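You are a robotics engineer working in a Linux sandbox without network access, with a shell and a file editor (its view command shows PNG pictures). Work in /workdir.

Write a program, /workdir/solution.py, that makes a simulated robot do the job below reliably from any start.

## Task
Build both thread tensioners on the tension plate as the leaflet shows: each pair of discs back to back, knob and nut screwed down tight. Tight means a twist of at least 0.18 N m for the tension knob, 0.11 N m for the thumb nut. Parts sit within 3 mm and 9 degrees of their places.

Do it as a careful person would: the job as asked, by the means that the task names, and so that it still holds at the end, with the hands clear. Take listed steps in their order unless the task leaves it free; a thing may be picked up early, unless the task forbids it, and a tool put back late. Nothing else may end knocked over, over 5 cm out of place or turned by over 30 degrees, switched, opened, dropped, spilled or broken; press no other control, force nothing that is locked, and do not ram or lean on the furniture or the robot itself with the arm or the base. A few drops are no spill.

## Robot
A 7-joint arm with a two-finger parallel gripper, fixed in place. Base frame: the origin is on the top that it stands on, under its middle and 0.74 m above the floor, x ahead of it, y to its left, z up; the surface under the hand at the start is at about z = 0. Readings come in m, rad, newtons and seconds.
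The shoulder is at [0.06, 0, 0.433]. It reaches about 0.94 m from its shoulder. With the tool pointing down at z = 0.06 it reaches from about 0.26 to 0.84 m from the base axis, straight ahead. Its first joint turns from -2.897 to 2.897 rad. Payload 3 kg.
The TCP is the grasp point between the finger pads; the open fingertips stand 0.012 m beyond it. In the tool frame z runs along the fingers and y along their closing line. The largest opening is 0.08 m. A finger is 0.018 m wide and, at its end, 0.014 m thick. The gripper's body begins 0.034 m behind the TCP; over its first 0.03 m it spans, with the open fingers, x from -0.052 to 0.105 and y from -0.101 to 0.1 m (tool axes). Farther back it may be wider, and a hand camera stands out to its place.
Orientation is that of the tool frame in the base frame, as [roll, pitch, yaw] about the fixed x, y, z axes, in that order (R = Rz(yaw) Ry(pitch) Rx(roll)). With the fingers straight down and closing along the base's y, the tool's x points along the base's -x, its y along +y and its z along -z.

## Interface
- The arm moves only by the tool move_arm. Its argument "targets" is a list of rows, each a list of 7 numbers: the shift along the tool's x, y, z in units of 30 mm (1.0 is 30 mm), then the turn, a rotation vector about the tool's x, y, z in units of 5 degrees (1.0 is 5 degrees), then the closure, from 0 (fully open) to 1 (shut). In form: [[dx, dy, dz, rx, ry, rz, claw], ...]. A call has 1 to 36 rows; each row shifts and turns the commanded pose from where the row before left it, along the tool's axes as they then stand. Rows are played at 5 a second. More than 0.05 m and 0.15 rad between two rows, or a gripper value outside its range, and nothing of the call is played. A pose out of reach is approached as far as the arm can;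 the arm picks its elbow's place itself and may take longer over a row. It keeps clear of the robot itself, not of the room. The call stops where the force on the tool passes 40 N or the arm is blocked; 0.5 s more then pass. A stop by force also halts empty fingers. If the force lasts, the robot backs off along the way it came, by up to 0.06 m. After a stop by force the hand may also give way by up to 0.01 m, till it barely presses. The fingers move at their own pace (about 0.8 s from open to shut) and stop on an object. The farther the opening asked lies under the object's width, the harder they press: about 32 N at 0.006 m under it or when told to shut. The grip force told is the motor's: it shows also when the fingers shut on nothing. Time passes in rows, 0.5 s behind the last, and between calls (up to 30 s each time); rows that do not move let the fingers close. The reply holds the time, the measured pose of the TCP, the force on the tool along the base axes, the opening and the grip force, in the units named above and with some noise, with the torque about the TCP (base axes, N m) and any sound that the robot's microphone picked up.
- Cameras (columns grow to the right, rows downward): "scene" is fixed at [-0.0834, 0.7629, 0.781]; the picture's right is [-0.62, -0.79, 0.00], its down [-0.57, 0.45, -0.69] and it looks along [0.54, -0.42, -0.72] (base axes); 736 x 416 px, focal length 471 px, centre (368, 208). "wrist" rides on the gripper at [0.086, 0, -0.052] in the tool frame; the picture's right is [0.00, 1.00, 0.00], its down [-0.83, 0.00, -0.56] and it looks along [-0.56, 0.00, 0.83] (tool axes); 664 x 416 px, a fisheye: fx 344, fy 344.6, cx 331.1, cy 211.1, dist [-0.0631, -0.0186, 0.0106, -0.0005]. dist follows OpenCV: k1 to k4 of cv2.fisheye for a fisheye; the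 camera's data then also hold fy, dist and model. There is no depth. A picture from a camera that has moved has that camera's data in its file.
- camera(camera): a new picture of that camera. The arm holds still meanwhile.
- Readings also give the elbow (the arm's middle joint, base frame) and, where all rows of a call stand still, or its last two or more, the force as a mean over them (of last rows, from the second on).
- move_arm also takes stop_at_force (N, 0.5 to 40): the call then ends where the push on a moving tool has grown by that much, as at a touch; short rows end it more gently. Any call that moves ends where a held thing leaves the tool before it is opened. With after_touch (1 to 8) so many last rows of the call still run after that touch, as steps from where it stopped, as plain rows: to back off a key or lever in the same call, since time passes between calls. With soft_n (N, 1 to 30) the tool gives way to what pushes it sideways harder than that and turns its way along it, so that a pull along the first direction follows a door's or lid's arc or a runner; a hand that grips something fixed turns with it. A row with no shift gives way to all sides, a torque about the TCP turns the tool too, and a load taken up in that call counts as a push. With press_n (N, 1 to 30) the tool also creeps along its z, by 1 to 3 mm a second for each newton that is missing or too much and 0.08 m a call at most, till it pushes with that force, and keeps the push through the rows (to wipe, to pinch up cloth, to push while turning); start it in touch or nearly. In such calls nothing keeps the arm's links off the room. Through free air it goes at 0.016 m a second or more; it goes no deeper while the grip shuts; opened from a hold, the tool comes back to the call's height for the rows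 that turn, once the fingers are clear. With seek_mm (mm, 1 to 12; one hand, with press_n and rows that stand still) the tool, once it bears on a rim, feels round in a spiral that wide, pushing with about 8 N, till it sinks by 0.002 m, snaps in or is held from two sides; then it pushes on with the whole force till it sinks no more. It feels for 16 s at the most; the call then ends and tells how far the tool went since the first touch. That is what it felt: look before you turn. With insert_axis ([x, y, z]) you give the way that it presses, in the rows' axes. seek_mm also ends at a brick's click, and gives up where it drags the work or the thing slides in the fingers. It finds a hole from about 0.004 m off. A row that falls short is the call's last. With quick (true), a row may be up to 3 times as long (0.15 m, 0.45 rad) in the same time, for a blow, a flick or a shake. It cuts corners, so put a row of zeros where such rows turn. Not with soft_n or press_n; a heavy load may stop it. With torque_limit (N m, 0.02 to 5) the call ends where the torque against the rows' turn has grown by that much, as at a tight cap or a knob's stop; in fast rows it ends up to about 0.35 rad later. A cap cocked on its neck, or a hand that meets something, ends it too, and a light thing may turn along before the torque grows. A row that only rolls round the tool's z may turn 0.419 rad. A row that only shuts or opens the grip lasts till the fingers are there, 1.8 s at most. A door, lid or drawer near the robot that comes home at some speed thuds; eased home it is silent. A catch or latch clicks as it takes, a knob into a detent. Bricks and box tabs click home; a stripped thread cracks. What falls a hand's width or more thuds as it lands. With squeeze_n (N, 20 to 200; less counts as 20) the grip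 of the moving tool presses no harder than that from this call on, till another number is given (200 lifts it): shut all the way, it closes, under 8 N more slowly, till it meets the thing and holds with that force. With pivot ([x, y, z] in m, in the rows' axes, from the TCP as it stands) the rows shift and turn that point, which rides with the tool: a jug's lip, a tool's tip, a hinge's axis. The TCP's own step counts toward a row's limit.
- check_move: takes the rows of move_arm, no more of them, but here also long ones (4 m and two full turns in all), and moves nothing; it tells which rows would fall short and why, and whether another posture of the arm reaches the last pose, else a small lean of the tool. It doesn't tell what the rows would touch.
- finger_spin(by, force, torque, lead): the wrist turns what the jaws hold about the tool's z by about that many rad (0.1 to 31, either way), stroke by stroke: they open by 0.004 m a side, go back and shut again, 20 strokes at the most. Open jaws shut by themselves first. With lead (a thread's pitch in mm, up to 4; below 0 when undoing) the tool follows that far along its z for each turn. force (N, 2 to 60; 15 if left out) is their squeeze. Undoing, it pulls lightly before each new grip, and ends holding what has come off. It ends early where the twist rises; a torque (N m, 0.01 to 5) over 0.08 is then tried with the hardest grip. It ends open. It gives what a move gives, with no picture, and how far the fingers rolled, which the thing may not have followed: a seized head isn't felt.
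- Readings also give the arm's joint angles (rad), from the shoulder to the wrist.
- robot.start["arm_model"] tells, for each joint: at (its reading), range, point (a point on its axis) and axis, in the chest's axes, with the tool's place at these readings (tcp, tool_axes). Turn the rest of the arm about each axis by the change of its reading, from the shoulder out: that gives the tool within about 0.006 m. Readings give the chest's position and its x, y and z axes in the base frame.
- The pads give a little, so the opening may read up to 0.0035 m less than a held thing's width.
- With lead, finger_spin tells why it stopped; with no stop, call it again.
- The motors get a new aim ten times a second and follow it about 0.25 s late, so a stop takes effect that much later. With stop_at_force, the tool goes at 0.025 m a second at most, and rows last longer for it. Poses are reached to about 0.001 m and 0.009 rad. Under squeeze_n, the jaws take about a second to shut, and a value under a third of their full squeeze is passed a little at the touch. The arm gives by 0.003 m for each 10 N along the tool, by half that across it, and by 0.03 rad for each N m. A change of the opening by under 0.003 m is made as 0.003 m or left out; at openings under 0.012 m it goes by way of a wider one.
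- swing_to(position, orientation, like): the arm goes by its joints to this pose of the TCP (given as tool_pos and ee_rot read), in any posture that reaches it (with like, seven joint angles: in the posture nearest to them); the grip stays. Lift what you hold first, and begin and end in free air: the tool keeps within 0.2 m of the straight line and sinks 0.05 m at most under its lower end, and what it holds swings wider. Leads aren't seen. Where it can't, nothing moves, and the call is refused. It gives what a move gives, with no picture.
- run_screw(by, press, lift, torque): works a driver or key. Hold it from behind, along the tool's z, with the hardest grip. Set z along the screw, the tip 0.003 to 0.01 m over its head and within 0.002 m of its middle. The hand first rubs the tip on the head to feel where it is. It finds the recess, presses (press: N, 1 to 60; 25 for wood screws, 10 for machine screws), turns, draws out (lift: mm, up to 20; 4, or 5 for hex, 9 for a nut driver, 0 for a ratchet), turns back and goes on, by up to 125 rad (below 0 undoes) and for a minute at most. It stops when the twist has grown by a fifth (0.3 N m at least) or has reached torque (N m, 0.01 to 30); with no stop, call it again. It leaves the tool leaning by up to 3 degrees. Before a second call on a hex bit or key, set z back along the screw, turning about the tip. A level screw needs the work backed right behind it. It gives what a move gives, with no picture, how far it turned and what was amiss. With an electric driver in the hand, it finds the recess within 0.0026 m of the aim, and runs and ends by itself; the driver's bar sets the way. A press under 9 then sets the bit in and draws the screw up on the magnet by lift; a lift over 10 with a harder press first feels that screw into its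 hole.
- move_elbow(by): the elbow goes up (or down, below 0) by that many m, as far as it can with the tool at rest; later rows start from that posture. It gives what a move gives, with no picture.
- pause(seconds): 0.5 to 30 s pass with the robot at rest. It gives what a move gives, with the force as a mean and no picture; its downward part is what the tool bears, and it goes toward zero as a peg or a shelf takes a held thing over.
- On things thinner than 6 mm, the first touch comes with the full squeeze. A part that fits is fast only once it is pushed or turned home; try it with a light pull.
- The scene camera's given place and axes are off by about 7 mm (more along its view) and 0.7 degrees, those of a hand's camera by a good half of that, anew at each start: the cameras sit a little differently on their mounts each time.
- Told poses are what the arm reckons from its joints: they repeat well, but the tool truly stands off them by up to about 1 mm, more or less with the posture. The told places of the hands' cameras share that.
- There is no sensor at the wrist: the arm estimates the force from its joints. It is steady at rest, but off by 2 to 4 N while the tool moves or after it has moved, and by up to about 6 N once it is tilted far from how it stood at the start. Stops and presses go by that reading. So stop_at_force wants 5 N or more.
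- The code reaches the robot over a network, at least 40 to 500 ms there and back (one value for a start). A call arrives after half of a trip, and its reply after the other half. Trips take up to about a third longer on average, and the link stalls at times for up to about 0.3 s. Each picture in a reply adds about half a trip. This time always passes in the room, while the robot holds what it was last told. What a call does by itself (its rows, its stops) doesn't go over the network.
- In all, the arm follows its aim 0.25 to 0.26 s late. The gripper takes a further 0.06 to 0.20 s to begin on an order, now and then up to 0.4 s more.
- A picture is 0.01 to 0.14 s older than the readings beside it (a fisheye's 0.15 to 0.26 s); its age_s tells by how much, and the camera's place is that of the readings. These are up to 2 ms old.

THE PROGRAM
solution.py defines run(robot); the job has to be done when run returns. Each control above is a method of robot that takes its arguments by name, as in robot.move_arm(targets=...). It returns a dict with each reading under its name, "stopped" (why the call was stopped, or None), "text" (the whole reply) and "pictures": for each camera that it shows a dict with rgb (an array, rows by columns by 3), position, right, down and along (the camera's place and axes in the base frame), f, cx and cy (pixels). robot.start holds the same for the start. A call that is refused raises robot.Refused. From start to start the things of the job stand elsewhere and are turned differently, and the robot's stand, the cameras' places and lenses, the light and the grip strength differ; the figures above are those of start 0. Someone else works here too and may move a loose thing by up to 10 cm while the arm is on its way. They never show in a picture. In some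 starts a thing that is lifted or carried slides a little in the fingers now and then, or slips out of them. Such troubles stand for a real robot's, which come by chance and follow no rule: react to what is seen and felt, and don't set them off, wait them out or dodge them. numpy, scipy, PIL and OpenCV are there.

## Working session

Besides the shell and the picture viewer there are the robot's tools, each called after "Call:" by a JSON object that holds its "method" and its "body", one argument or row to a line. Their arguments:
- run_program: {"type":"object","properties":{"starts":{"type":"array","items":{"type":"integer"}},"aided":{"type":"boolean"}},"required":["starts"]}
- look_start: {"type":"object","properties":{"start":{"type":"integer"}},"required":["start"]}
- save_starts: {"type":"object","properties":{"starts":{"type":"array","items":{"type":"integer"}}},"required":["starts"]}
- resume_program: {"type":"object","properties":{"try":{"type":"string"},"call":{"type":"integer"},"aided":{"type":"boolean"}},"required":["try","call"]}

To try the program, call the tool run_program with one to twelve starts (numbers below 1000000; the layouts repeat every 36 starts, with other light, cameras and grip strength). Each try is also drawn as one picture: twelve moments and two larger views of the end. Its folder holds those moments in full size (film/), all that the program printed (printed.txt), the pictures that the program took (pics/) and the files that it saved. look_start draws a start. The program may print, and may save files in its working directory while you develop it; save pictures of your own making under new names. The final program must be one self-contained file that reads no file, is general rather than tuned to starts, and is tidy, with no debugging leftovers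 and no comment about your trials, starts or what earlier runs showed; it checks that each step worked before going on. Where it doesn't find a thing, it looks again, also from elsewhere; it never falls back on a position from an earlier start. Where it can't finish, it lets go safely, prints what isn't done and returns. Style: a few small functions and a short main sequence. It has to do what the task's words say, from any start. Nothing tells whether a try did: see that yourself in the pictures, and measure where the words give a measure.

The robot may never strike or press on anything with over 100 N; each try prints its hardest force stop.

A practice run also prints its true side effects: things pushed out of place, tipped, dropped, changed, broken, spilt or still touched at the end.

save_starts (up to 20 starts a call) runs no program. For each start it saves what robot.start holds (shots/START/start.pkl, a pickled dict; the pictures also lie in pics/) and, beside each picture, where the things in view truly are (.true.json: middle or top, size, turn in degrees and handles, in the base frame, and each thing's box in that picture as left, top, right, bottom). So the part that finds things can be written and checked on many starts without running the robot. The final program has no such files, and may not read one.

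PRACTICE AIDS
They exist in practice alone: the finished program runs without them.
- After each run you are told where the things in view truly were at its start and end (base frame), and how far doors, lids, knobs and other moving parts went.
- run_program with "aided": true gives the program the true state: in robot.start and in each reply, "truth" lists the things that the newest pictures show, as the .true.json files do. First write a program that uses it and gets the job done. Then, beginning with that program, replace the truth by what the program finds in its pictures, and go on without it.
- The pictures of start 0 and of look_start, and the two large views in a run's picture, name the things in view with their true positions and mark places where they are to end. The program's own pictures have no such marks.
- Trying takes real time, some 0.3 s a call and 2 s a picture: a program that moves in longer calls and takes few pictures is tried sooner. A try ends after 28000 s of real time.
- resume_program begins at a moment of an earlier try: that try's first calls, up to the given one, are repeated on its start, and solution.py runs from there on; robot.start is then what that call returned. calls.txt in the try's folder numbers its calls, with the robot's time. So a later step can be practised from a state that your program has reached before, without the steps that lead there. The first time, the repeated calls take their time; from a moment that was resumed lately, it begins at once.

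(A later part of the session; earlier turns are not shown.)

Call:
{"method": "run_program", "body": {
  "starts": [0,1,4,5,8,10,13,18,19,21,22,29],
  "aided": true
}}

```text
start 0: the program ran to its end; ended at 1332 s after 831 calls; force stops 0; side effects: tn nut is still touched; picture: runs/017_start0/film.png
truly, at the start (base frame, m): felt washer middle [0.143, 0.426, 0.021], turned 160.0 degrees; large tension disc middle [0.273, 0.379, 0.017], turned 160.0 degrees; large tension disc middle [0.59, 0.338, 0.021], turned -175.0 degrees; pressure collar middle [0.232, 0.468, 0.023], turned 160.0 degrees; large coil spring middle [0.791, 0.265, 0.008], turned -12.0 degrees; scale ring middle [0.303, 0.261, 0.006], turned 80.0 degrees; small tension disc middle [0.665, 0.275, 0.017], turned -175.0 degrees; small tension disc middle [0.297, 0.445, 0.021], turned 160.0 degrees; small coil spring middle [0.578, 0.19, 0.012], turned 144.0 degrees; tension knob middle [0.191, 0.544, 0.015], turned -159.0 degrees; thumb nut middle [0.772, 0.439, 0.009], turned -47.0 degrees; leaflet middle [0.452, 0.046, 0.133], turned 174.0 degrees
truly, at the end (base frame, m): large tension disc middle [0.39, 0.314, 0.044], turned 145.0 degrees; large tension disc middle [0.39, 0.315, 0.05], turned -145.0 degrees; pressure collar middle [0.39, 0.315, 0.054], turned 114.0 degrees; scale ring middle [0.39, 0.314, 0.08], turned 65.0 degrees; small tension disc middle [0.47, 0.315, 0.039], turned -129.0 degrees; small tension disc middle [0.47, 0.314, 0.045], turned 145.0 degrees; small coil spring middle [0.47, 0.315, 0.056], turned 173.0 degrees; tension knob middle [0.427, 0.338, 0.039], turned -109.0 degrees; thumb nut middle [0.471, 0.315, 0.106], turned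 -4.0 degrees; peg board middle [0.662, 0.31, 0.012], turned -175.0 degrees; leaflet middle [0.452, 0.046, 0.133], turned 174.0 degrees; peg board middle [0.22, 0.435, 0.012], turned 160.0 degrees
 142    224 TROUBLE stopped in row 5: the held thing left the tool; the commanded pose is now the measured one
 174    274 STAGED thumb nut [0.32 0.57 0.02] [0. 0. 1.]
 426    641 STAGED tension knob [0.42 0.46 0.02] [-0.04  1.   -0.06]
 459    700 STAGED tension knob [0.43 0.34 0.04] [0. 0. 1.]
 465    710 TROUBLE the tension knob is no longer where it was
 604    978 TROUBLE the tension knob is no longer where it was
 728   1204 TROUBLE the tension knob is no longer where it was
Not done: tension knob
dev limit
cpu 202 wall 2335 sim 1332.2 calls 831 pics 191

start 1: the program ran to its end; ended at 1413 s after 805 calls; force stops 0; side effects: none; picture: runs/017_start1/film.png
truly, at the start (base frame, m): felt washer middle [0.071, -0.301, 0.021], turned -144.0 degrees; large tension disc middle [0.183, -0.22, 0.017], turned -144.0 degrees; large tension disc middle [0.525, -0.295, 0.021], turned 179.0 degrees; pressure collar middle [0.086, -0.204, 0.023], turned -144.0 degrees; large coil spring middle [0.507, -0.18, 0.008], turned -4.0 degrees; scale ring middle [0.125, -0.384, 0.006], turned 110.0 degrees; small tension disc middle [0.593, -0.366, 0.017], turned 179.0 degrees; small tension disc middle [0.142, -0.163, 0.021], turned -144.0 degrees; small coil spring middle [0.431, -0.235, 0.012], turned -92.0 degrees; tension knob middle [0.076, -0.497, 0.011], turned -28.0 degrees; thumb nut middle [0.709, -0.319, 0.012], turned -112.0 degrees; peg board middle [0.593, -0.331, 0.012], turned 179.0 degrees; leaflet middle [0.428, -0.569, 0.133],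 turned -171.0 degrees
truly, at the end (base frame, m): large tension disc middle [0.29, -0.286, 0.044], turned -159.0 degrees; large tension disc middle [0.29, -0.285, 0.05], turned 135.0 degrees; pressure collar middle [0.29, -0.285, 0.054], turned -115.0 degrees; large coil spring middle [0.29, -0.285, 0.066], turned -33.0 degrees; scale ring middle [0.291, -0.286, 0.08], turned 155.0 degrees; small tension disc middle [0.371, -0.285, 0.039], turned -121.0 degrees; small tension disc middle [0.37, -0.286, 0.045], turned -130.0 degrees; small coil spring middle [0.37, -0.286, 0.056], turned -92.0 degrees; tension knob middle [0.29, -0.285, 0.097], turned -4.0 degrees; thumb nut middle [0.709, -0.319, 0.012], turned -112.0 degrees; peg board middle [0.593, -0.331, 0.012], turned 179.0 degrees; leaflet middle [0.428, -0.569, 0.133], turned -171.0 degrees; peg board middle [0.106, -0.232, 0.012], turned -144.0 degrees
 428    825 TROUBLE the thumb nut is not to be seen
dev limit
cpu 244 wall 2455 sim 1413.4 calls 805 pics 191

start 4: the program ran to its end; ended at 1075 s after 464 calls; force stops 0; side effects: none; picture: runs/017_start4/film.png
truly, at the start (base frame, m): felt washer middle [0.275, 0.227, 0.021], turned -162.0 degrees; large tension disc middle [0.406, 0.269, 0.017], turned -162.0 degrees; large tension disc middle [0.654, 0.194, 0.021], turned 180.0 degrees; pressure collar middle [0.319, 0.315, 0.023], turned -162.0 degrees; large coil spring middle [0.825, 0.282, 0.008], turned 78.0 degrees; scale ring middle [0.234, 0.171, 0.006], turned -122.0 degrees; small tension disc middle [0.723, 0.124, 0.017], turned 180.0 degrees; small tension disc middle [0.385, 0.336, 0.021], turned -162.0 degrees; small coil spring middle [0.591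, 0.214, 0.012], turned -166.0 degrees; tension knob middle [0.18, 0.095, 0.011], turned 33.0 degrees; thumb nut middle [0.667, 0.307, 0.009], turned -56.0 degrees; leaflet middle [0.544, -0.019, 0.133], turned 180.0 degrees
truly, at the end (base frame, m): large tension disc middle [0.44, 0.165, 0.044], turned -162.0 degrees; large tension disc middle [0.439, 0.165, 0.05], turned 150.0 degrees; pressure collar middle [0.44, 0.165, 0.054], turned -180.0 degrees; scale ring middle [0.44, 0.165, 0.08], turned 43.0 degrees; small tension disc middle [0.52, 0.165, 0.039], turned -165.0 degrees; small tension disc middle [0.521, 0.165, 0.045], turned 152.0 degrees; small coil spring middle [0.52, 0.165, 0.056], turned 149.0 degrees; tension knob middle [0.44, 0.165, 0.097], turned 72.0 degrees; thumb nut middle [0.52, 0.165, 0.077], turned -60.0 degrees; leaflet middle [0.544, -0.019, 0.133], turned 180.0 degrees; peg board middle [0.723, 0.159, 0.012], turned 180.0 degrees; peg board middle [0.33, 0.281, 0.012], turned -162.0 degrees
 148    281 STAGED tension knob [0.18 0.42 0.01] [0. 0. 1.]
cpu 82 wall 1934 sim 1073.9 calls 464 pics 85

start 5: the simulator could not run this start; take another

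start 8: the program ran to its end; ended at 1176 s after 489 calls; force stops 0; side effects: none; picture: runs/017_start8/film.png
truly, at the start (base frame, m): felt washer middle [0.001, -0.304, 0.021], turned 143.0 degrees; large tension disc middle [0.111, -0.387, 0.017], turned 143.0 degrees; large tension disc middle [0.199, -0.645, 0.021], turned 133.0 degrees; pressure collar middle [0.098, -0.289, 0.023], turned 143.0 degrees; large coil spring middle [0.22, -0.748, 0.015], turned 84.0 degrees; scale ring middle [-0.002, -0.432, 0.008], turned 149.0 degrees; small tension disc middle [0.196, -0.743, 0.017], turned 133.0 degrees; small tension disc middle [0.153, -0.331, 0.021], turned 143.0 degrees; small coil spring middle [0.368, -0.643, 0.012], turned 23.0 degrees; tension knob middle [-0.129, -0.322, 0.011], turned 14.0 degrees; thumb nut middle [0.079, -0.627, 0.009], turned -41.0 degrees; peg board middle [0.077, -0.317, 0.012], turned 143.0 degrees; leaflet middle [-0.113, -0.679, 0.133], turned 133.0 degrees
truly, at the end (base frame, m): large tension disc middle [0.074, -0.477, 0.044], turned 129.0 degrees; large tension disc middle [0.074, -0.477, 0.05], turned 118.0 degrees; scale ring middle [0.074, -0.478, 0.08], turned 164.0 degrees; small tension disc middle [0.13, -0.534, 0.039], turned 178.0 degrees; small tension disc middle [0.13, -0.534, 0.045], turned 158.0 degrees; small coil spring middle [0.13, -0.534, 0.056], turned -38.0 degrees; tension knob middle [0.074, -0.477, 0.097], turned -12.0 degrees; thumb nut middle [0.131, -0.534, 0.077], turned 33.0 degrees; peg board middle [0.221, -0.719, 0.012], turned 133.0 degrees; peg board middle [0.077, -0.317, 0.012], turned 143.0 degrees; leaflet middle [-0.113, -0.679, 0.133],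 turned 133.0 degrees
 171    366 POKE [0. 0. 0.] True [ 0.51 -0.58 -1.42] [-0.2, 1.2, 0.4] 0.02
 178    377 POKE [0.  1.3 0. ] True [-0.29  2.22 -0.52] [-0.5, 0.0, 1.0] 0.02
 185    388 POKE [-0.  -1.3  0. ] True [-0.59 -1.18 -1.12] [-0.5, 0.5, 1.0] 0.02
cpu 91 wall 2035 sim 1175.0 calls 489 pics 87

start 10: the simulator could not run this start; take another

start 13: the simulator could not run this start; take another

start 18: the program ran to its end; ended at 1197 s after 624 calls; force stops 0; side effects: none; picture: runs/017_start18/film.png
truly, at the start (base frame, m): felt washer middle [0.231, -0.135, 0.021], turned -107.0 degrees; large tension disc middle [0.271, -0.004, 0.017], turned -107.0 degrees; large tension disc middle [0.237, 0.43, 0.021], turned -97.0 degrees; pressure collar middle [0.184, -0.049, 0.023], turned -107.0 degrees; large coil spring middle [0.295, 0.449, 0.016], turned 15.0 degrees; scale ring middle [0.395, -0.058, 0.006], turned -14.0 degrees; small tension disc middle [0.315, 0.49, 0.017], turned -97.0 degrees; small tension disc middle [0.205, 0.017, 0.021], turned -107.0 degrees; small coil spring middle [0.401, 0.515, 0.012], turned -158.0 degrees; tension knob middle [0.157, 0.17, 0.011], turned -18.0 degrees; thumb nut middle [0.195, 0.351, 0.009], turned -28.0 degrees; peg board middle [0.28, 0.494, 0.012], turned -97.0 degrees
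truly, at the end (base frame, m): large tension disc middle [0.285, 0.19, 0.044], turned -78.0 degrees; large tension disc middle [0.285, 0.19, 0.05], turned 98.0 degrees; pressure collar middle [0.184, -0.049, 0.023], turned -108.0 degrees; scale ring middle [0.395, -0.058, 0.006], turned -14.0 degrees; small tension disc middle [0.285, 0.27, 0.039], turned -68.0 degrees; small tension disc middle [0.285, 0.27, 0.045], turned 14.0 degrees; small coil spring middle [0.284, 0.27, 0.056], turned -114.0 degrees; tension knob middle [0.157, 0.17, 0.011], turned -18.0 degrees; thumb nut middle [0.285, 0.27, 0.077], turned 9.0 degrees; leaflet middle [0.503, 0.226, 0.133], turned -85.0 degrees; peg board middle [0.28, 0.494, 0.012], turned -97.0 degrees; peg board middle [0.218, -0.059, 0.012], turned -107.0 degrees
 129    227 TROUBLE the hand cannot get there
 232    402 TROUBLE the hand cannot get there
 283    513 TROUBLE the hand cannot get there
 333    623 TROUBLE the hand cannot get there
 378    723 TROUBLE the hand cannot get there
 427    829 TROUBLE the hand cannot get there
Not done: pressure collar
cpu 139 wall 2127 sim 1195.8 calls 547 pics 116

start 19: the program ran to its end; ended at 1506 s after 773 calls; force stops 0; side effects: none; picture: runs/017_start19/film.png
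truly, at the start (base frame, m): felt washer middle [0.354, -0.179, 0.021], turned -120.0 degrees; large tension disc middle [0.422, -0.059, 0.017], turned -120.0 degrees; large tension disc middle [0.571, 0.315, 0.021], turned -127.0 degrees; pressure collar middle [0.327, -0.085, 0.023], turned -120.0 degrees; large coil spring middle [0.775, 0.41, 0.008], turned -177.0 degrees; scale ring middle [0.421, -0.161, 0.006], turned -106.0 degrees; small tension disc middle [0.668, 0.328, 0.017], turned -127.0 degrees; small tension disc middle [0.361, -0.025, 0.021], turned -120.0 degrees; small coil spring middle [0.56, 0.193, 0.006], turned 35.0 degrees; tension knob middle [0.271, 0.085, 0.011], turned 138.0 degrees; thumb nut middle [0.711, 0.117, 0.009], turned -122.0 degrees; peg board middle [0.64, 0.349, 0.012], turned -127.0 degrees
truly, at the end (base frame, m): large tension disc middle [0.477, 0.075, 0.05], turned -172.0 degrees; scale ring middle [0.477, 0.075, 0.08], turned -60.0 degrees; tension knob middle [0.477, 0.074, 0.097], turned -64.0 degrees; thumb nut middle [0.711, 0.117, 0.009], turned -122.0 degrees; peg board middle [0.64, 0.349, 0.012], turned -127.0 degrees
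 564   1084 TOUCHED [ 0.09 -0.32  9.62] [-0.4, 0.0, -0.5]
 564   1084 TROUBLE the fingers met something at the small spring
dev limit
cpu 211 wall 2553 sim 1505.5 calls 773 pics 179

start 21: the program ran to its end; ended at 1386 s after 682 calls; force stops 1, the hardest at 59 N; side effects: none; picture: runs/017_start21/film.png
truly, at the start (base frame, m): felt washer middle [0.142, 0.387, 0.021], turned -175.0 degrees; large tension disc middle [0.279, 0.399, 0.017], turned -175.0 degrees; large tension disc middle [0.601, 0.309, 0.021], turned 179.0 degrees; pressure collar middle [0.204, 0.463, 0.023], turned -175.0 degrees; large coil spring middle [0.44, 0.227, 0.008], turned 45.0 degrees; scale ring middle [0.167, 0.188, 0.006], turned 171.0 degrees; small tension disc middle [0.669, 0.238, 0.017], turned 179.0 degrees; small tension disc middle [0.273, 0.469, 0.021], turned -175.0 degrees; small coil spring middle [0.658, 0.213, 0.013], turned -23.0 degrees; tension knob middle [0.345, 0.489, 0.011], turned -174.0 degrees; thumb nut middle [0.641, 0.428, 0.009], turned 20.0 degrees; leaflet middle [0.466, 0.037, 0.133], turned -164.0 degrees; peg board middle [0.669, 0.273, 0.012], turned 179.0 degrees
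truly, at the end (base frame, m): large tension disc middle [0.39, 0.315, 0.044], turned 170.0 degrees; large tension disc middle [0.39, 0.316, 0.05], turned -151.0 degrees; pressure collar middle [0.39, 0.315, 0.054], turned 123.0 degrees; large coil spring middle [0.39, 0.315, 0.066], turned 130.0 degrees; scale ring middle [0.39, 0.315, 0.08], turned 153.0 degrees; small tension disc middle [0.47, 0.315, 0.039], turned -137.0 degrees; small tension disc middle [0.47, 0.315, 0.045], turned 140.0 degrees; small coil spring middle [0.471, 0.315, 0.056], turned 45.0 degrees; tension knob middle [0.39, 0.315, 0.097], turned 62.0 degrees; thumb nut middle [0.47, 0.315, 0.077], turned 95.0 degrees; peg board middle [0.669, 0.273, 0.012], turned 179.0 degrees; leaflet middle [0.466, 0.037, 0.133], turned -164.0 degrees; peg board middle [0.208, 0.428, 0.012], turned -175.0 degrees
 430    789 TROUBLE stopped in row 4: the force on the tool passed its limit at 59 N (the readings are from after the stop); the commanded pose is now the measured one
 526    931 POKE [0. 0. 0.] True [-0.43  0.09  0.38] [-0.5, -1.4, 0.5] 0.0317
cpu 164 wall 2408 sim 1385.2 calls 682 pics 144

start 22: the program ran to its end; ended at 1580 s after 764 calls; force stops 0; side effects: none; picture: runs/017_start22/film.png
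truly, at the start (base frame, m): felt washer middle [0.297, -0.131, 0.021], turned -103.0 degrees; large tension disc middle [0.328, 0.003, 0.017], turned -103.0 degrees; large tension disc middle [0.628, 0.273, 0.021], turned -137.0 degrees; pressure collar middle [0.244, -0.048, 0.023], turned -103.0 degrees; large coil spring middle [0.811, 0.287, 0.007], turned -134.0 degrees; scale ring middle [0.342, 0.033, 0.015], turned -23.0 degrees; small tension disc middle [0.726, 0.269, 0.017], turned -137.0 degrees; small tension disc middle [0.26, 0.019, 0.021], turned -103.0 degrees; small coil spring middle [0.611, 0.163, 0.012], turned 170.0 degrees; tension knob middle [0.21, -0.141, 0.019], turned -111.0 degrees; thumb nut middle [0.542, 0.376, 0.009], turned 151.0 degrees; leaflet middle [0.679, -0.083, 0.133], turned -150.0 degrees; peg board middle [0.278, -0.056, 0.012], turned -103.0 degrees
truly, at the end (base frame, m): large tension disc middle [0.477, 0.074, 0.044], turned -74.0 degrees; scale ring middle [0.477, 0.074, 0.08], turned -87.0 degrees; small tension disc middle [0.534, 0.13, 0.039], turned -92.0 degrees; small tension disc middle [0.534, 0.131, 0.045], turned -149.0 degrees; small coil spring middle [0.535, 0.131, 0.056], turned 170.0 degrees; tension knob middle [0.477, 0.074, 0.097], turned 49.0 degrees; thumb nut middle [0.534, 0.131, 0.077], turned 133.0 degrees; leaflet middle [0.679, -0.083, 0.133], turned -150.0 degrees; peg board middle [0.702, 0.295, 0.012], turned -137.0 degrees; peg board middle [0.278, -0.056, 0.012], turned -103.0 degrees
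 268    539 STAGED scale ring [0.4  0.28 0.01] [0. 0. 1.]
 353    714 POKE [0. 0. 0.] True [ 0.24 -0.81 -0.83] [-1.5, 0.8, 1.1] 0.0194
 360    722 POKE [ 0.92 -0.92  0.  ] True [ 0.44 -0.61 -0.53] [0.3, 0.4, 0.6] 0.0194
 426    818 POKE [0. 0. 0.] True [ 0.6  -0.63 -1.65] [-4.2, 0.5, 1.8] 0.035
 433    827 POKE [1.25 0.34 0.  ] True [ 2.1   0.27 -0.65] [-1.7, -1.1, 2.0] 0.035
 509    942 STAGED large spring [0.43 0.38 0.01] [0.68 0.73 0.04]
 558   1020 POKE [0. 0. 0.] True [ 0.4   0.59 -0.5 ] [-1.5, -0.4, 1.0] 0.0325
 662   1260 TOUCHED [-0.07 -0.19 18.28] [-0.1, 0.8, 2.0]
 662   1260 TROUBLE the fingers met something at the small spring
dev limit
cpu 174 wall 2543 sim 1579.9 calls 764 pics 154

start 29: the simulator could not run this start; take another
```

```bash
cd /workdir && ls && wc -l src/*.py dev/*.py && cat build.sh && cat src/a_geom.py src/b_view.py
```

```text
__pycache__
build.sh
dev
pics
runs
shots
solution.py
src
start0
v
   128 src/a_geom.py
   143 src/b_view.py
   126 src/c_find.py
   152 src/d_parts.py
   283 src/e_arm.py
    91 src/f_setup.py
    74 src/g_stock.py
   293 src/h_hand.py
    37 dev/ba.py
    36 dev/ba2.py
    53 dev/base.py
    63 dev/cam.py
    24 dev/collect.py
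     4 dev/ed.py
    66 dev/hook.py
    80 dev/lib.py
    14 dev/mont.py
    16 dev/mount.py
    29 dev/mount2.py
    12 dev/recal.py
     9 dev/show.py
    13 dev/t1.py
    12 dev/t10.py
     7 dev/t11.py
    19 dev/t12.py
     6 dev/t13.py
    24 dev/t14.py
    10 dev/t15.py
    20 dev/t16.py
    28 dev/t17.py
    15 dev/t18.py
    33 dev/t19.py
    21 dev/t2.py
    10 dev/t20.py
    13 dev/t21.py
    19 dev/t22.py
     7 dev/t23.py
    11 dev/t3.py
     8 dev/t4.py
     8 dev/t5.py
    15 dev/t6.py
    20 dev/t7.py
    10 dev/t8.py
    17 dev/t9.py
     9 dev/tr.py
    16 dev/tr2.py
  2104 total
#!/bin/bash
# usage: build.sh [extra dev files...]
cd /workdir; cat src/[a-z]_*.py "$@" > solution.py; python3 -m py_compile solution.py && wc -l solution.py
"""Builds the two thread tensioners on the tension plate in the leaflet's order."""
from collections import namedtuple
from contextlib import suppress
from functools import partial, reduce
from itertools import islice, product

import cv2
import numpy as np
from scipy import ndimage
from scipy.linalg import null_space
from scipy.optimize import least_squares, minimize
from scipy.sparse.csgraph import shortest_path
from scipy.spatial.transform import Rotation

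# ---------------------------------------------------------------- the kit and the robot (m, rad)

SHEET_Z, SHEET_HALF, PLINTH_HALF = 0.028, np.array([0.0847, 0.0378]), np.array([0.096, 0.046])
TABS_HALF = np.array([0.12, 0.011])
BOARD_Z, BOARD_HALF = 0.008, np.array([0.100, 0.065])
LEAFLET_HALF, LEAFLET_TOP, LEAFLET_LEAN = 0.21, 0.265, 0.136

BOSS_Z, CHAMFER, GUIDE_TOP = 0.040, 0.0011, [-0.005, 0.026, 0.056]
PEG_SEAT, PEG_TOP, PEG_ROWS = 0.018, 0.024, ([-0.07, 0, 0.07], [-0.035, 0.035])
WOOD_HUE = np.array([0.2, -0.06])

# Lengths along a part's axis count from the middle of its band. The mouths are the ends of its bore.
# A hue is log(red / blue) and log(red * blue / green ** 2); wall tells how well the band's side shows.
Kind = namedtuple("Kind", "name radius band bottom top bore mouths hue wall ribs hub taper either_way pegged",
                  defaults=(1, None, 0, 0, False, False))
STEEL, BRASS, PALE = (0, 0), (1.14, -0.66), (0.05, -0.02)
FELT = Kind("felt washer", 0.0102, 0.005, -0.0025, 0.0025, 0.0047, (-0.0025, 0.0025), (0.85, 0.95), 0.8,
            either_way=True, pegged=True)
LARGE_DOME = Kind("lower large disc", 0.018, 0.003, -0.0015, 0.0045, 0.0047, (0.0025, 0.0045), STEEL, 0.15, pegged=True)
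LARGE_DISH = Kind("upper large disc", 0.018, 0.003, -0.0045, 0.0015, 0.0047, (-0.0045, -0.0025), STEEL, 0.15, pegged=True)
SMALL_DOME = LARGE_DOME._replace(name="lower small disc", radius=0.013, bore=0.0037, hue=BRASS)
SMALL_DISH = LARGE_DISH._replace(name="upper small disc", radius=0.013, bore=0.0037, hue=BRASS)
COLLAR = Kind("pressure collar", 0.0102, 0.010, -0.005, 0.005, 0.0047, (-0.005, 0.005), (-0.05, 0.03), 0.6,
              either_way=True, pegged=True)
LARGE_SPRING = Kind("large spring", 0.007, 0.015, -0.0075, 0.0075, 0.0053, (-0.0075, 0.0075), STEEL,
                    ribs="around", either_way=True)
SMALL_SPRING = Kind("small spring", 0.0055, 0.024, -0.012, 0.012, 0.004, (-0.012, 0.012), STEEL,
                    ribs="around", either_way=True)
RING = Kind("scale ring", 0.0168, 0.009, -0.0045, 0.0075, 0.0047, (-0.0045, 0.0075), PALE, 0.6, "along")
KNOB = Kind("tension knob", 0.015, 0.0136, -0.0144, 0.0076, 0.0045, (-0.0144,), (-0.06, -0.16), 0.9, "along", 0.009, 0.0012)
NUT = Kind("thumb nut", 0.0117, 0.010, -0.0127, 0.0053, 0.0035, (-0.0127,), PALE, 0.3, "along", 0.006)

# A post's lead is its thread's pitch in mm; its torque (N m) lies well above what the task calls tight.
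Post = namedtuple("Post", "name along radius top boss_radius lead torque stack")
MAIN = Post("MAIN", 0.035, 0.0039, 0.0912, 0.0102, 1.25, 0.3,
            (FELT, LARGE_DOME, LARGE_DISH, COLLAR, LARGE_SPRING, RING, KNOB))
PRE = Post("PRE", -0.045, 0.0029, 0.0742, 0.0072, 1.0, 0.18, (SMALL_DOME, SMALL_DISH, SMALL_SPRING, NUT))
KINDS = MAIN.stack + PRE.stack

UP = np.array([0.0, 0.0, 1.0])
SHOULDER = np.array([0.06, 0.0, 0.433])
UPPER_ARM, FOREARM, HAND = np.array([[0.0825, 0, 0.316], [-0.0825, 0, 0.384], [-0.088, 0, 0.207]])
JOINTS_LOW = np.array([-2.8, -1.68, -2.8, 0.65, -2.8, -0.53, -3.58])
JOINTS_HIGH = np.array([2.8, 1.68, 2.8, 2.98, 2.8, 3.05, 2.01])
WRIST_SWINGS = np.array([0, *np.outer([0.15, 0.35, 0.6, 0.9, 1.3, 1.8, 2.3], [1, -1]).flat])
FOREARM_BALLS = np.array([[0, 0, 0, 0.065], [0, 0.075, 0, 0.07], [0, 0.085, -0.07, 0.055],
                          [0, 0.065, -0.14, 0.055], [0, 0.015, -0.22, 0.075], [0.08, 0, -0.38, 0.12]])
FINGERS_DOWN = np.diag([-1.0, 1.0, -1.0])
CAMERA_PLACE = np.array([0.0864, 0.0, -0.0519])
CAMERA_AXES = np.array([[0, 1, 0], [-0.8267, 0, -0.5626], [-0.5626, 0, 0.8267]]).T
OPEN = 0.08
PAD_HALF, PAD_THICK, PAD_START, PAD_END = 0.0085, 0.0093, -0.0057, 0.0096

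FAIR, SURE = 0.35, 0.47     # scores of a possible and of a certain match
HOVER, LEEWAY, CLEAR = 0.037, 0.008, 0.0008
HEADINGS = np.radians(np.arange(-180, 180, 15))
GRIP_PITCHES = np.radians([-105, -90, -75, -60, -45, -40, -36, -20, -10, 0, 10, 20, 30, 37, 44, 50, 70, 90, 105, 120])
FEELERS = 0.0013 * np.array([[0, 0, 0], [1, 0, 0], [-1, 0, 0], [0.5, 0.9, 0], [-0.5, 0.9, 0], [-0.5, -0.9, 0],
                             [0.5, -0.9, 0], [2, 0, 0], [-2, 0, 0], [3, 0, 0], [-3, 0, 0]])


class Trouble(Exception):
    """A step did not work."""


# ---------------------------------------------------------------- geometry
# A pose is [x, y, z, heading, pitch, roll]. The hand camera looks along the heading, and a
# positive pitch raises it. A footing is [x, y, yaw] on the table.

def unit(v):
    return v / (np.linalg.norm(v, axis=-1, keepdims=True) + 1e-12)


def apart(a, b):
    return np.linalg.norm(a[..., :2] - b[..., :2], axis=-1)


def heading_of(v):
    return np.arctan2(v[1], v[0])


def axes_of(pose):
    return Rotation.from_euler("ZYX", np.asarray(pose)[..., 3:]).as_matrix() @ FINGERS_DOWN


def pose_from(place, axes):
    return np.r_[place, Rotation.from_matrix(axes @ FINGERS_DOWN).as_euler("ZYX")]


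def shifted(pose, shift):
    return pose + np.r_[shift, 0, 0, 0]


def to_world(footing, points):
    return Rotation.from_euler("z", footing[2]).apply(points) + [footing[0], footing[1], 0]


def to_local(footing, points):
    return (points - [footing[0], footing[1], 0]) @ Rotation.from_euler("z", footing[2]).as_matrix()


def box_distance(points, low, high):
    out = np.maximum(low - points, points - high)
    return np.linalg.norm(np.maximum(out, 0), axis=-1) + np.minimum(out.max(-1), 0)


def from_slab(footing, half, top, points):
    return box_distance(to_local(footing, points), [*-half, -1], [*half, top])


def lattice(*ranges):
    return np.stack(np.meshgrid(*ranges, indexing="ij"), -1).reshape(-1, len(ranges))


# ---------------------------------------------------------------- pictures

class View:
    """A picture with its camera. A hand picture also has the tool's pose and opening."""

    def __init__(self, picture, pose=None, width=OPEN, mount=np.zeros(6)):
        self.lens, self.pose, self.width, self.edges = picture, pose, width, None
        rgb = cv2.GaussianBlur(picture["rgb"].astype(np.float32), (0, 0), 0.7)
        r, g, b = np.moveaxis(np.log(rgb + 12), -1, 0)
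        self.tint = np.dstack([(r + g + b) / 3, r - b, r - 2 * g + b])
        self.rgb = rgb * (128 / max(np.median(rgb[40:280, 130:530]), 20))
        if pose is None:
            self.place = np.asarray(picture["position"])
            self.axes = np.c_[picture["right"], picture["down"], picture["along"]]
        else:
            self.tool = axes_of(pose)
            self.remount(mount)

    def remount(self, mount):
        """Puts the hand camera off its nominal place by a shift and a small turn."""
        self.place = self.pose[:3] + self.tool @ (CAMERA_PLACE + mount[:3])
        self.axes = self.tool @ CAMERA_AXES @ Rotation.from_rotvec(mount[3:]).as_matrix()
        return self

    def pixels(self, points):
        c, lens = (points - self.place) @ self.axes, self.lens
        off = np.hypot(c[..., 0], c[..., 1]) + 1e-12
        angle = np.minimum(np.arctan2(off, c[..., 2]), 1.5)
        if "dist" in lens:
            bend = angle * np.polyval([*lens["dist"][::-1], 1], angle ** 2) / off
        else:
            bend = np.tan(angle) / off
        focal = [lens["f"], lens.get("fy", lens["f"])]
        return c[..., :2] * bend[..., None] * focal + [lens["cx"], lens["cy"]]

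    def shows(self, points):
        """Whether points lie in the picture and are not behind the hand."""
        uv = self.pixels(points)
        inside = ((uv > 4) & (uv < np.array(self.rgb.shape[1::-1]) - 5)).all(-1)
        if self.pose is None:
            return inside
        inside &= np.linalg.norm(uv - [self.lens["cx"], self.lens["cy"]], axis=-1) < 0.95 * self.lens["f"]
        eye = (self.place - self.pose[:3]) @ self.tool
        rays = (points - self.place) @ self.tool + 1e-9
        half = self.width / 2
        boxes = [([-0.03, -0.105, -0.1], [0.03, 0.105, -0.030])]
        for s in (-1, 1):
            boxes.append(([-0.0095, s * (half - 0.001), -0.011], [0.0095, s * (half + 0.016), 0.0105]))
            boxes.append(([-0.012, s * (half + 0.004), -0.04], [0.012, s * (half + 0.029), -0.005]))
        for a, b in boxes:
            near, far = (a - eye) / rays, (b - eye) / rays
            enter, leave = np.minimum(near, far).max(-1), np.maximum(near, far).min(-1)
            inside &= (enter > leave) | (enter > 1) | (leave < 0)
        return inside


def sample(image, uv):
    """The image's values at pixel places of any shape."""
    flat = uv.reshape(-1, 2).astype(np.float32)
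    block = np.pad(flat, ((0, -len(flat) % 1024), (0, 0))).reshape(-1, 1024, 2)
    values = cv2.remap(image, block, None, cv2.INTER_LINEAR, borderMode=cv2.BORDER_REPLICATE)
    return values.reshape(-1, *image.shape[2:])[:len(flat)].reshape(uv.shape[:-1] + image.shape[2:])


# An outline is an array of rows [point, direction] along the edges that a thing shows.

def line(a, b, count):
    a, b = np.asarray(a, float), np.asarray(b, float)
    steps = np.linspace(0, 1, count + 2)[1:-1, None]
    return np.c_[a + steps * (b - a), np.tile(unit(b - a), (count, 1))]


def arc(centre, u, v, angles):
    cos, sin = np.cos(angles)[:, None], np.sin(angles)[:, None]
    return np.c_[centre + cos * u + sin * v, unit(cos * v - sin * u)]


def cylinder(eye, foot, head, radius, count=12, taper=0):
    """The two flanks, the front of the far rim, and the back and the front of the near rim."""
    far, near = radius, radius - taper
    if (eye - (foot + head) / 2) @ (head - foot) < 0:
        foot, head, far, near = head, foot, near, far
    axis = unit(head - foot)
    out = eye - head - (eye - head) @ axis * axis
    u = unit(out)
    v = np.cross(axis, u)
    span = np.arccos(min(radius / np.linalg.norm(out), 0.99))
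    front = np.linspace(-span, span, count + 2)[1:-1]
    back = np.linspace(span, 2 * np.pi - span, count + 2)[1:-1]
    rows = int(np.clip(count * np.linalg.norm(head - foot) / radius / 3, 1, count))
    flanks = [line(foot + far * side, head + near * side, rows)
              for side in (np.cos(span) * u + s * np.sin(span) * v for s in (-1, 1))]
    return [np.vstack(flanks), arc(foot, far * u, far * v, front),
            arc(head, near * u, near * v, back), arc(head, near * u, near * v, front)]


def drawn(view, outline):
    """An outline's pixels and its normals in the picture."""
    uv = view.pixels(outline[:, :3])
    along = unit(view.pixels(outline[:, :3] + 1e-4 * outline[:, 3:]) - uv)
    return uv, along[:, ::-1] * [-1, 1]


def nearest_edges(view, outline, reach):
    """The strongest edge within reach pixels of each outline point: place, normal and weight."""
    uv, normal = drawn(view, outline)
    steps = np.arange(-reach - 1, reach + 1.01, 0.5)
    across = uv[:, None] + normal[:, None] * steps[:, None]
    along = normal[:, None, ::-1] * [-1, 1]
    profile = np.mean([sample(view.rgb, across + k * along) for k in (-1.5, 0, 1.5)], 0)
    slope = np.linalg.norm(profile[:, 2:] - profile[:, :-2], axis=2)
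    i, j = np.arange(len(uv)), slope[:, 1:-1].argmax(1) + 1
    before, peak, after = slope[i, j - 1], slope[i, j], slope[i, j + 1]
    offset = steps[j + 1] + 0.25 * np.clip((after - before) / (2 * peak - before - after + 1e-6), -1, 1)
    weight = np.minimum(peak / 10, 1) * (peak >= np.maximum(before, after))
    return uv + normal * offset[:, None], normal, weight


def fit_edges(views, model, guess, spread, reaches):
    """Fits the numbers behind model(view, numbers) -> (outline, weights) to the pictures' edges.

    The guess counts as a measurement with the given spread. Also gives the share of edges met.
    """
    numbers = guess = np.array(guess, float)

    def misses(x):
        gaps = [((view.pixels(outline[:, :3]) - uv) * normal).sum(1) * weight
                for view, (uv, normal, weight) in zip(views, edges) for outline in [model(view, x)[0]]]
        return np.concatenate([*gaps, (x - guess) / spread])

    for reach in reaches:
        edges, wanted = [], 1e-6
        for view in views:
            outline, weight = model(view, numbers)
            uv, normal, strength = nearest_edges(view, outline, reach)
            edges.append((uv, normal, strength * weight))
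            wanted += np.sum(weight)
        fit = least_squares(misses, numbers, loss="cauchy", f_scale=reach / 3, x_scale=spread, max_nfev=8)
        numbers = fit.x
    weights = np.concatenate([e[2] for e in edges])
    return numbers, weights @ (abs(fit.fun[:len(weights)]) < 1.2 * weights) / wanted
```

```bash
cd /workdir && cat src/h_hand.py
```

```text
# ---------------------------------------------------------------- planning the handling
# A hold gives a part's centre and axis in the tool's axes, and the pose in which it was taken.
# A way is a pose, the shift that backs the tool out of it, and the posture at the end of that shift.

Hold = namedtuple("Hold", "kind centre axis pose")
Way = namedtuple("Way", "pose back joints")


def in_hand(pose, part):
    return Hold(part.kind, (part.centre - pose[:3]) @ axes_of(pose), part.axis @ axes_of(pose), pose)


def in_room(pose, hold):
    return Part(hold.kind, pose[:3] + axes_of(pose) @ hold.centre, axes_of(pose) @ hold.axis, 0)


def grip_width(hold):
    return hold.kind.band if abs(hold.axis[1]) > 0.7 else 2 * hold.kind.radius


def slanting(pose):
    return HOVER * unit(UP - axes_of(pose)[:, 2])


def ways(arm, poses, costs, width, back=slanting, gap=CLEAR):
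    """The ways to those poses that the hand can get to and open in, the best first."""
    balls = hand_balls(width + LEEWAY)
    for index, joints in arm.ranked(poses, costs, gap, balls) if len(poses) else []:
        pose, out = poses[index], back(poses[index])
        above = postures(shifted(pose, out)[None])[0]
        change = np.nan_to_num(abs(above - joints).max(1), nan=np.inf)
        path = np.linspace(pose[:3], pose[:3] + out, 8)
        gaps = arm.room.clearance(path, np.tile(axes_of(pose), (8, 1, 1)), balls)
        if change.min() < 0.4 and gaps.min() > gap and gaps[-1] > 0.004:
            yield Way(pose, out, above[change.argmin()])


def grasps(arm, part, endwise=False, skew=0, gap=CLEAR):
    """The ways to take a part across its band, or a lying one by its ends. The jaws square a skew."""
    spin, pitch, aside, depth = lattice(HEADINGS, GRIP_PITCHES, [0, -0.003, 0.003, -0.006, 0.006],
                                        [0.006, 0.0075, 0.009, 0.0105]).T
    lean = heading_of(part.axis) if abs(part.axis[2]) < 0.999 else arm.room.plate[2]
    turns = Rotation.from_euler("ZY", [lean + skew, 0 if endwise else np.arccos(part.axis[2])])
    turns = turns * Rotation.from_euler("ZY", np.c_[spin, pitch])
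    axes = turns.as_matrix() @ FINGERS_DOWN
    fair = (abs(axes[:, 2, 1]) < 0.27) & (axes[:, 2, 2] < -0.55) & (abs(np.sin(spin)) >= 0.99 * endwise)
    places = part.centre - axes[:, :, 0] * aside[:, None] - axes[:, :, 2] * depth[:, None]
    poses = np.c_[places[fair], turns[fair].as_euler("ZYX")] if fair.any() else np.zeros((0, 6))
    costs = 2e4 * aside ** 2 + 7e4 * (depth - 0.006) ** 2 + 3 * ((abs(pitch) > 0.9) & (abs(pitch) < 1.25))
    costs = costs[fair] + abs(poses[:, 4:]) @ [1.5, 4]
    back = (lambda _: HOVER * UP) if part.kind.pegged else slanting
    return ways(arm, poses, costs, part.kind.band if endwise else 2 * part.kind.radius, back, gap)


def placings(hold, centres, headings, pitch, roll=0):
    """Poses that put the held part's centre at each of the centres, with each of the headings."""
    poses = np.array([[*centre, heading, pitch, roll] for centre in centres for heading in headings]).reshape(-1, 6)
    poses[:, :3] -= axes_of(poses) @ hold.centre
    return poses


def upright_pitch(hold):
    return np.arctan2(hold.axis[0], -hold.axis[2])


def seat(post, kind):
    """The height of a part's centre in the finished stack."""
    below = post.stack[:post.stack.index(kind)]
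    return BOSS_Z + sum(other.mouths[1] - other.mouths[0] for other in below) - kind.mouths[0]


def entry(room, post, pose, hold):
    """The tool's place at which the held part's hole meets the post's tip."""
    return room.tip(post) - axes_of(pose) @ (hold.centre + hold.kind.mouths[0] * hold.axis)


def mountings(post, arm, hold):
    """The ways to put the held part on its post. What is screwed has to be in line with the tool."""
    kind, room = hold.kind, arm.room
    if kind.hub and (hold.axis[2] > -0.998 or abs(hold.centre[0]) > 0.002):
        return []
    heights = [seat(post, kind)] if kind.hub else np.arange(seat(post, kind) + 0.003, post.top - kind.mouths[0] - 0.01, 0.002)
    poses = placings(hold, lattice(*room.tip(post)[:2, None], heights), room.plate[2] + HEADINGS, upright_pitch(hold))
    return ways(arm, poses, 30 * poses[:, 2], grip_width(hold),
                lambda pose: (post.top + 0.036 - in_room(pose, hold).centre[2]) * UP)


def free_spots(room):
    """A few open spots on the table, in easy reach."""
    spots = to_world(room.plate, lattice(np.arange(-0.3, 0.31, 0.05), np.arange(-0.25, 0.11, 0.05), [0]))
    slabs = [from_slab(board, BOARD_HALF, 1, spots) + 0.02 for board in room.boards]
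    space = np.minimum.reduce([*slabs, from_slab(room.plate, PLINTH_HALF, 1, spots),
                               room.from_things(spots), room.from_tall(spots, 0) - 0.08])
    return spots[np.argsort(abs(apart(spots, SHOULDER) - 0.45) - 4 * np.minimum(space, 0.1))[:3]]


def standings(arm, hold):
    """The ways to stand the held part upright on the table or, where the hand needs height, on the plate."""
    room = arm.room
    spots = np.vstack([free_spots(room), to_world(room.plate, [-0.005, -0.02, SHEET_Z])])
    poses = placings(hold, spots + (0.0005 - hold.kind.bottom) * UP, room.plate[2] + HEADINGS, upright_pitch(hold))
    return ways(arm, poses, 30 * poses[:, 2], grip_width(hold))


def layings(arm, hold):
    """The ways to lay the held part down where the hand can take it again at a slant."""
    axis = in_room(hold.pose, hold).axis
    slants = np.array([[*spot[:2], 0.02, heading, 0.85, 0] for spot in free_spots(arm.room) for heading in HEADINGS])
    for index, _ in arm.ranked(slants, np.zeros(len(slants)), 0.002, hand_balls(OPEN))[:6]:
        centre = np.r_[slants[index, :2], reach_down(hold.kind, axis) + 0.0007]
        poses = placings(hold, [centre], [hold.pose[3] + slants[index, 3] - heading_of(axis)], *hold.pose[4:])
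        yield from ways(arm, poses, np.zeros(1), grip_width(hold))


def plan(arm, part, post):
    """How to take a part so as to mount it, or else to put it where it is easier to take.

    Gives some ways to take it, the part with the axis that they count on, and the goal.
    """
    lying = bool(abs(part.axis[2]) < 0.2)
    ends = [part, part._replace(axis=-part.axis)] if lying and part.kind.either_way else [part]
    options = [(partial(mountings, post),)] * bool(post) + [(standings,)] * lying
    options += [(layings if lying else standings, endwise, skew, gap) for gap in (CLEAR, -CLEAR)
                for skew in (0, 0.09, -0.09, 0.3, -0.3, 0.45, -0.45) for endwise in (False, True)[:1 + lying]]
    for (goal, *manner), end in product(options, ends):
        usable, found = {}, []
        for way in grasps(arm, end, *manner):
            hold = in_hand(way.pose, end)
            key = round(hold.axis[0], 2), round(hold.axis[2], 2), round(hold.centre[0], 3)
            if key not in usable:
                usable[key] = any(goal(arm, hold))
            found += [way] * usable[key]
            if len(found) == 12:
                break
        if found:
            return found, end, goal
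    raise Trouble(f"there is no way to take the {part.kind.name}")


# ---------------------------------------------------------------- handling the parts

def hover(arm, choices):
    """Goes to the start of the first way that the arm can follow, and gives that way."""
    for way in islice(choices, 12):
        if arm.go(way.joints) and arm.can_shift(-way.back):
            return way
    raise Trouble("the hand cannot get there")


def check_grip(arm):
    if not -0.0037 < arm.state["width"] - grip_width(arm.hold) < 0.0015:
        raise Trouble(f"the {arm.hold.kind.name} is not between the fingers")


def look_again(arm, part):
    """The part as measured with one more picture, if it has not been moved."""
    view = arm.picture()
    now = Matcher(part.kind, [view], arm.white).refine(part, freedoms(part.axis)[:2])
    log("again", part.kind.name, (now.centre - part.centre) * 1e3, now.score, part.score, view.index)
    if not well_seen(view, arm.room, part.centre[None])[0]:
        return part
    if now.score < 0.5 * part.score or apart(now.centre, part.centre) > 0.003:
        raise Trouble(f"the {part.kind.name} is no longer where it was")
    return Matcher(part.kind, [*part.views, view], arm.white).refine(part, freedoms(part.axis))


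def take(arm, choices, part):
    """Takes a part and lifts it."""
    arm.jaws(grip_width(in_hand(choices[0].pose, part)) + LEEWAY)
    way = hover(arm, choices)
    now = look_again(arm, part)
    place = way.pose[:3] + now.centre - part.centre
    touched = any(arm.shift(stop - arm.pose[:3], 0.004, touch=9) for stop in (place + 0.3 * way.back, place))
    if not touched:
        arm.settle(place)
    else:
        log("TOUCHED", (arm.pose[:3] - place) * 1e3, arm.state["force"])
        if np.linalg.norm(arm.pose[:3] - place) > 0.003:
            raise Trouble(f"the fingers met something at the {part.kind.name}")
    hold = in_hand(arm.pose, now)
    squared = [0, 1, 0] if abs(hold.axis[1]) > 0.7 else [1, 0, 1]
    arm.hold = hold._replace(centre=hold.centre * [1, 0, 1], axis=unit(hold.axis * squared))
    arm.jaws(0)
    log("hold", hold.centre * 1e3, hold.axis, arm.state["width"], arm.state["grasp_force"], way.pose)
    check_grip(arm)
    arm.shift(way.back, 0.008)
    check_grip(arm)
    arm.picture()


def let_go(arm, back):
    arm.jaws(grip_width(arm.hold) + LEEWAY)
    arm.hold = None
    arm.shift(back, 0.015)


def put_aside(arm, way):
    """Puts the held part down and measures it there."""
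    arm.shift(way.pose[:3] - arm.pose[:3], 0.003, touch=7)
    kind, spot = in_room(arm.pose, arm.hold)[:2]
    let_go(arm, way.back)
    part, views = inspect(arm, spot, [kind], [])
    log("STAGED", kind.name, spot, part.axis)
    if part.score > FAIR:
        arm.room.loose[kind] = part._replace(views=views)


def thread(arm, post, way):
    """Slips the held part over the post, feeling for the hole if it misses."""
    tip = entry(arm.room, post, arm.pose, arm.hold)
    for offset in to_world([0, 0, arm.pose[3]], FEELERS):
        arm.settle(tip + offset + 0.002 * UP)
        blocked = arm.shift(-0.009 * UP, 0.0015, touch=7)
        log("POKE" if blocked else "poke", offset * 1e3, blocked, (arm.pose[:3] - tip) * 1e3, arm.state["force"], arm.state["width"])
        check_grip(arm)
        if not blocked:
            break
        arm.shift((tip[2] + 0.002 - arm.pose[2]) * UP)
    else:
        raise Trouble(f"the {arm.hold.kind.name} does not go over the post")
    blocked = arm.shift(np.r_[(tip + offset)[:2], way.pose[2]] - arm.pose[:3], 0.004, touch=10)
    log("DOWN" if blocked else "down", blocked, (arm.pose[:3] - tip) * 1e3, arm.pose[2] - way.pose[2], arm.state["force"])
    let_go(arm, way.back)


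def screw(arm, post, way):
    """Sets the held knob or nut on the post and screws it down tight."""
    tip = entry(arm.room, post, arm.pose, arm.hold)
    arm.settle(tip + 0.002 * UP)
    blocked = arm.shift(-0.008 * UP, 0.001, touch=7)
    log("set", blocked, (arm.pose[:3] - tip) * 1e3, arm.state["force"])
    for _ in range(4):
        arm.state = arm.robot.finger_spin(by=25, force=15, lead=post.lead, torque=post.torque)
        log("spin", arm.state["stopped"], (arm.pose[:3] - tip) * 1e3, arm.pose[2] - way.pose[2], [(k, v) for k, v in arm.state.items() if 'roll' in k or 'turn' in k])
        if "torque" in (arm.state["stopped"] or ""):
            break
    let_go(arm, way.back)


def advance(arm, post, kind, mount=True):
    """Brings a part one step nearer to its place."""
    room = arm.room
    if kind not in room.loose:
        search(arm, [kind])
    if kind not in room.loose:
        raise Trouble(f"the {kind.name} is not to be seen")
    part = room.loose.pop(kind)
    covers = any(apart(other.centre, part.centre) < other.kind.radius + kind.radius for other in room.loose.values())
    try:
        choices, part, goal = plan(arm, part, None if covers and not mount else post)
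    finally:
        room.loose[kind] = part
    if not mount and goal not in (standings, layings):
        return
    del room.loose[kind]
    take(arm, choices, part)
    way = hover(arm, goal(arm, arm.hold))
    arm.picture()
    check_grip(arm)
    if goal in (standings, layings):
        return put_aside(arm, way)
    (screw if kind.hub else thread)(arm, post, way)
    arm.picture()
    room.mounted[kind] = Part(kind, np.r_[room.tip(post)[:2], seat(post, kind)], UP, 1)


def attempt(arm, *args):
    try:
        advance(arm, *args)
    except Trouble as trouble:
        log("TROUBLE", trouble)
        arm.hold = None
        arm.jaws(arm.state["width"] + LEEWAY)
        arm.shift(slanting(arm.pose))
        arm.picture()


def run(robot):
    arm = Arm(robot)
    arm.shift(max(0.38 - arm.pose[2], 0) * UP)
    measure_plate(arm)
    search(arm, KINDS)
    for post, kind in ((MAIN, RING), (MAIN, KNOB), (PRE, NUT)):
        attempt(arm, post, kind, False)
    for post in (MAIN, PRE):
        for kind in post.stack:
            for _ in range(5):
                attempt(arm, post, kind)
                if kind in arm.room.mounted:
                    break
            else:
                print("Not done:", kind.name)
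                break
```

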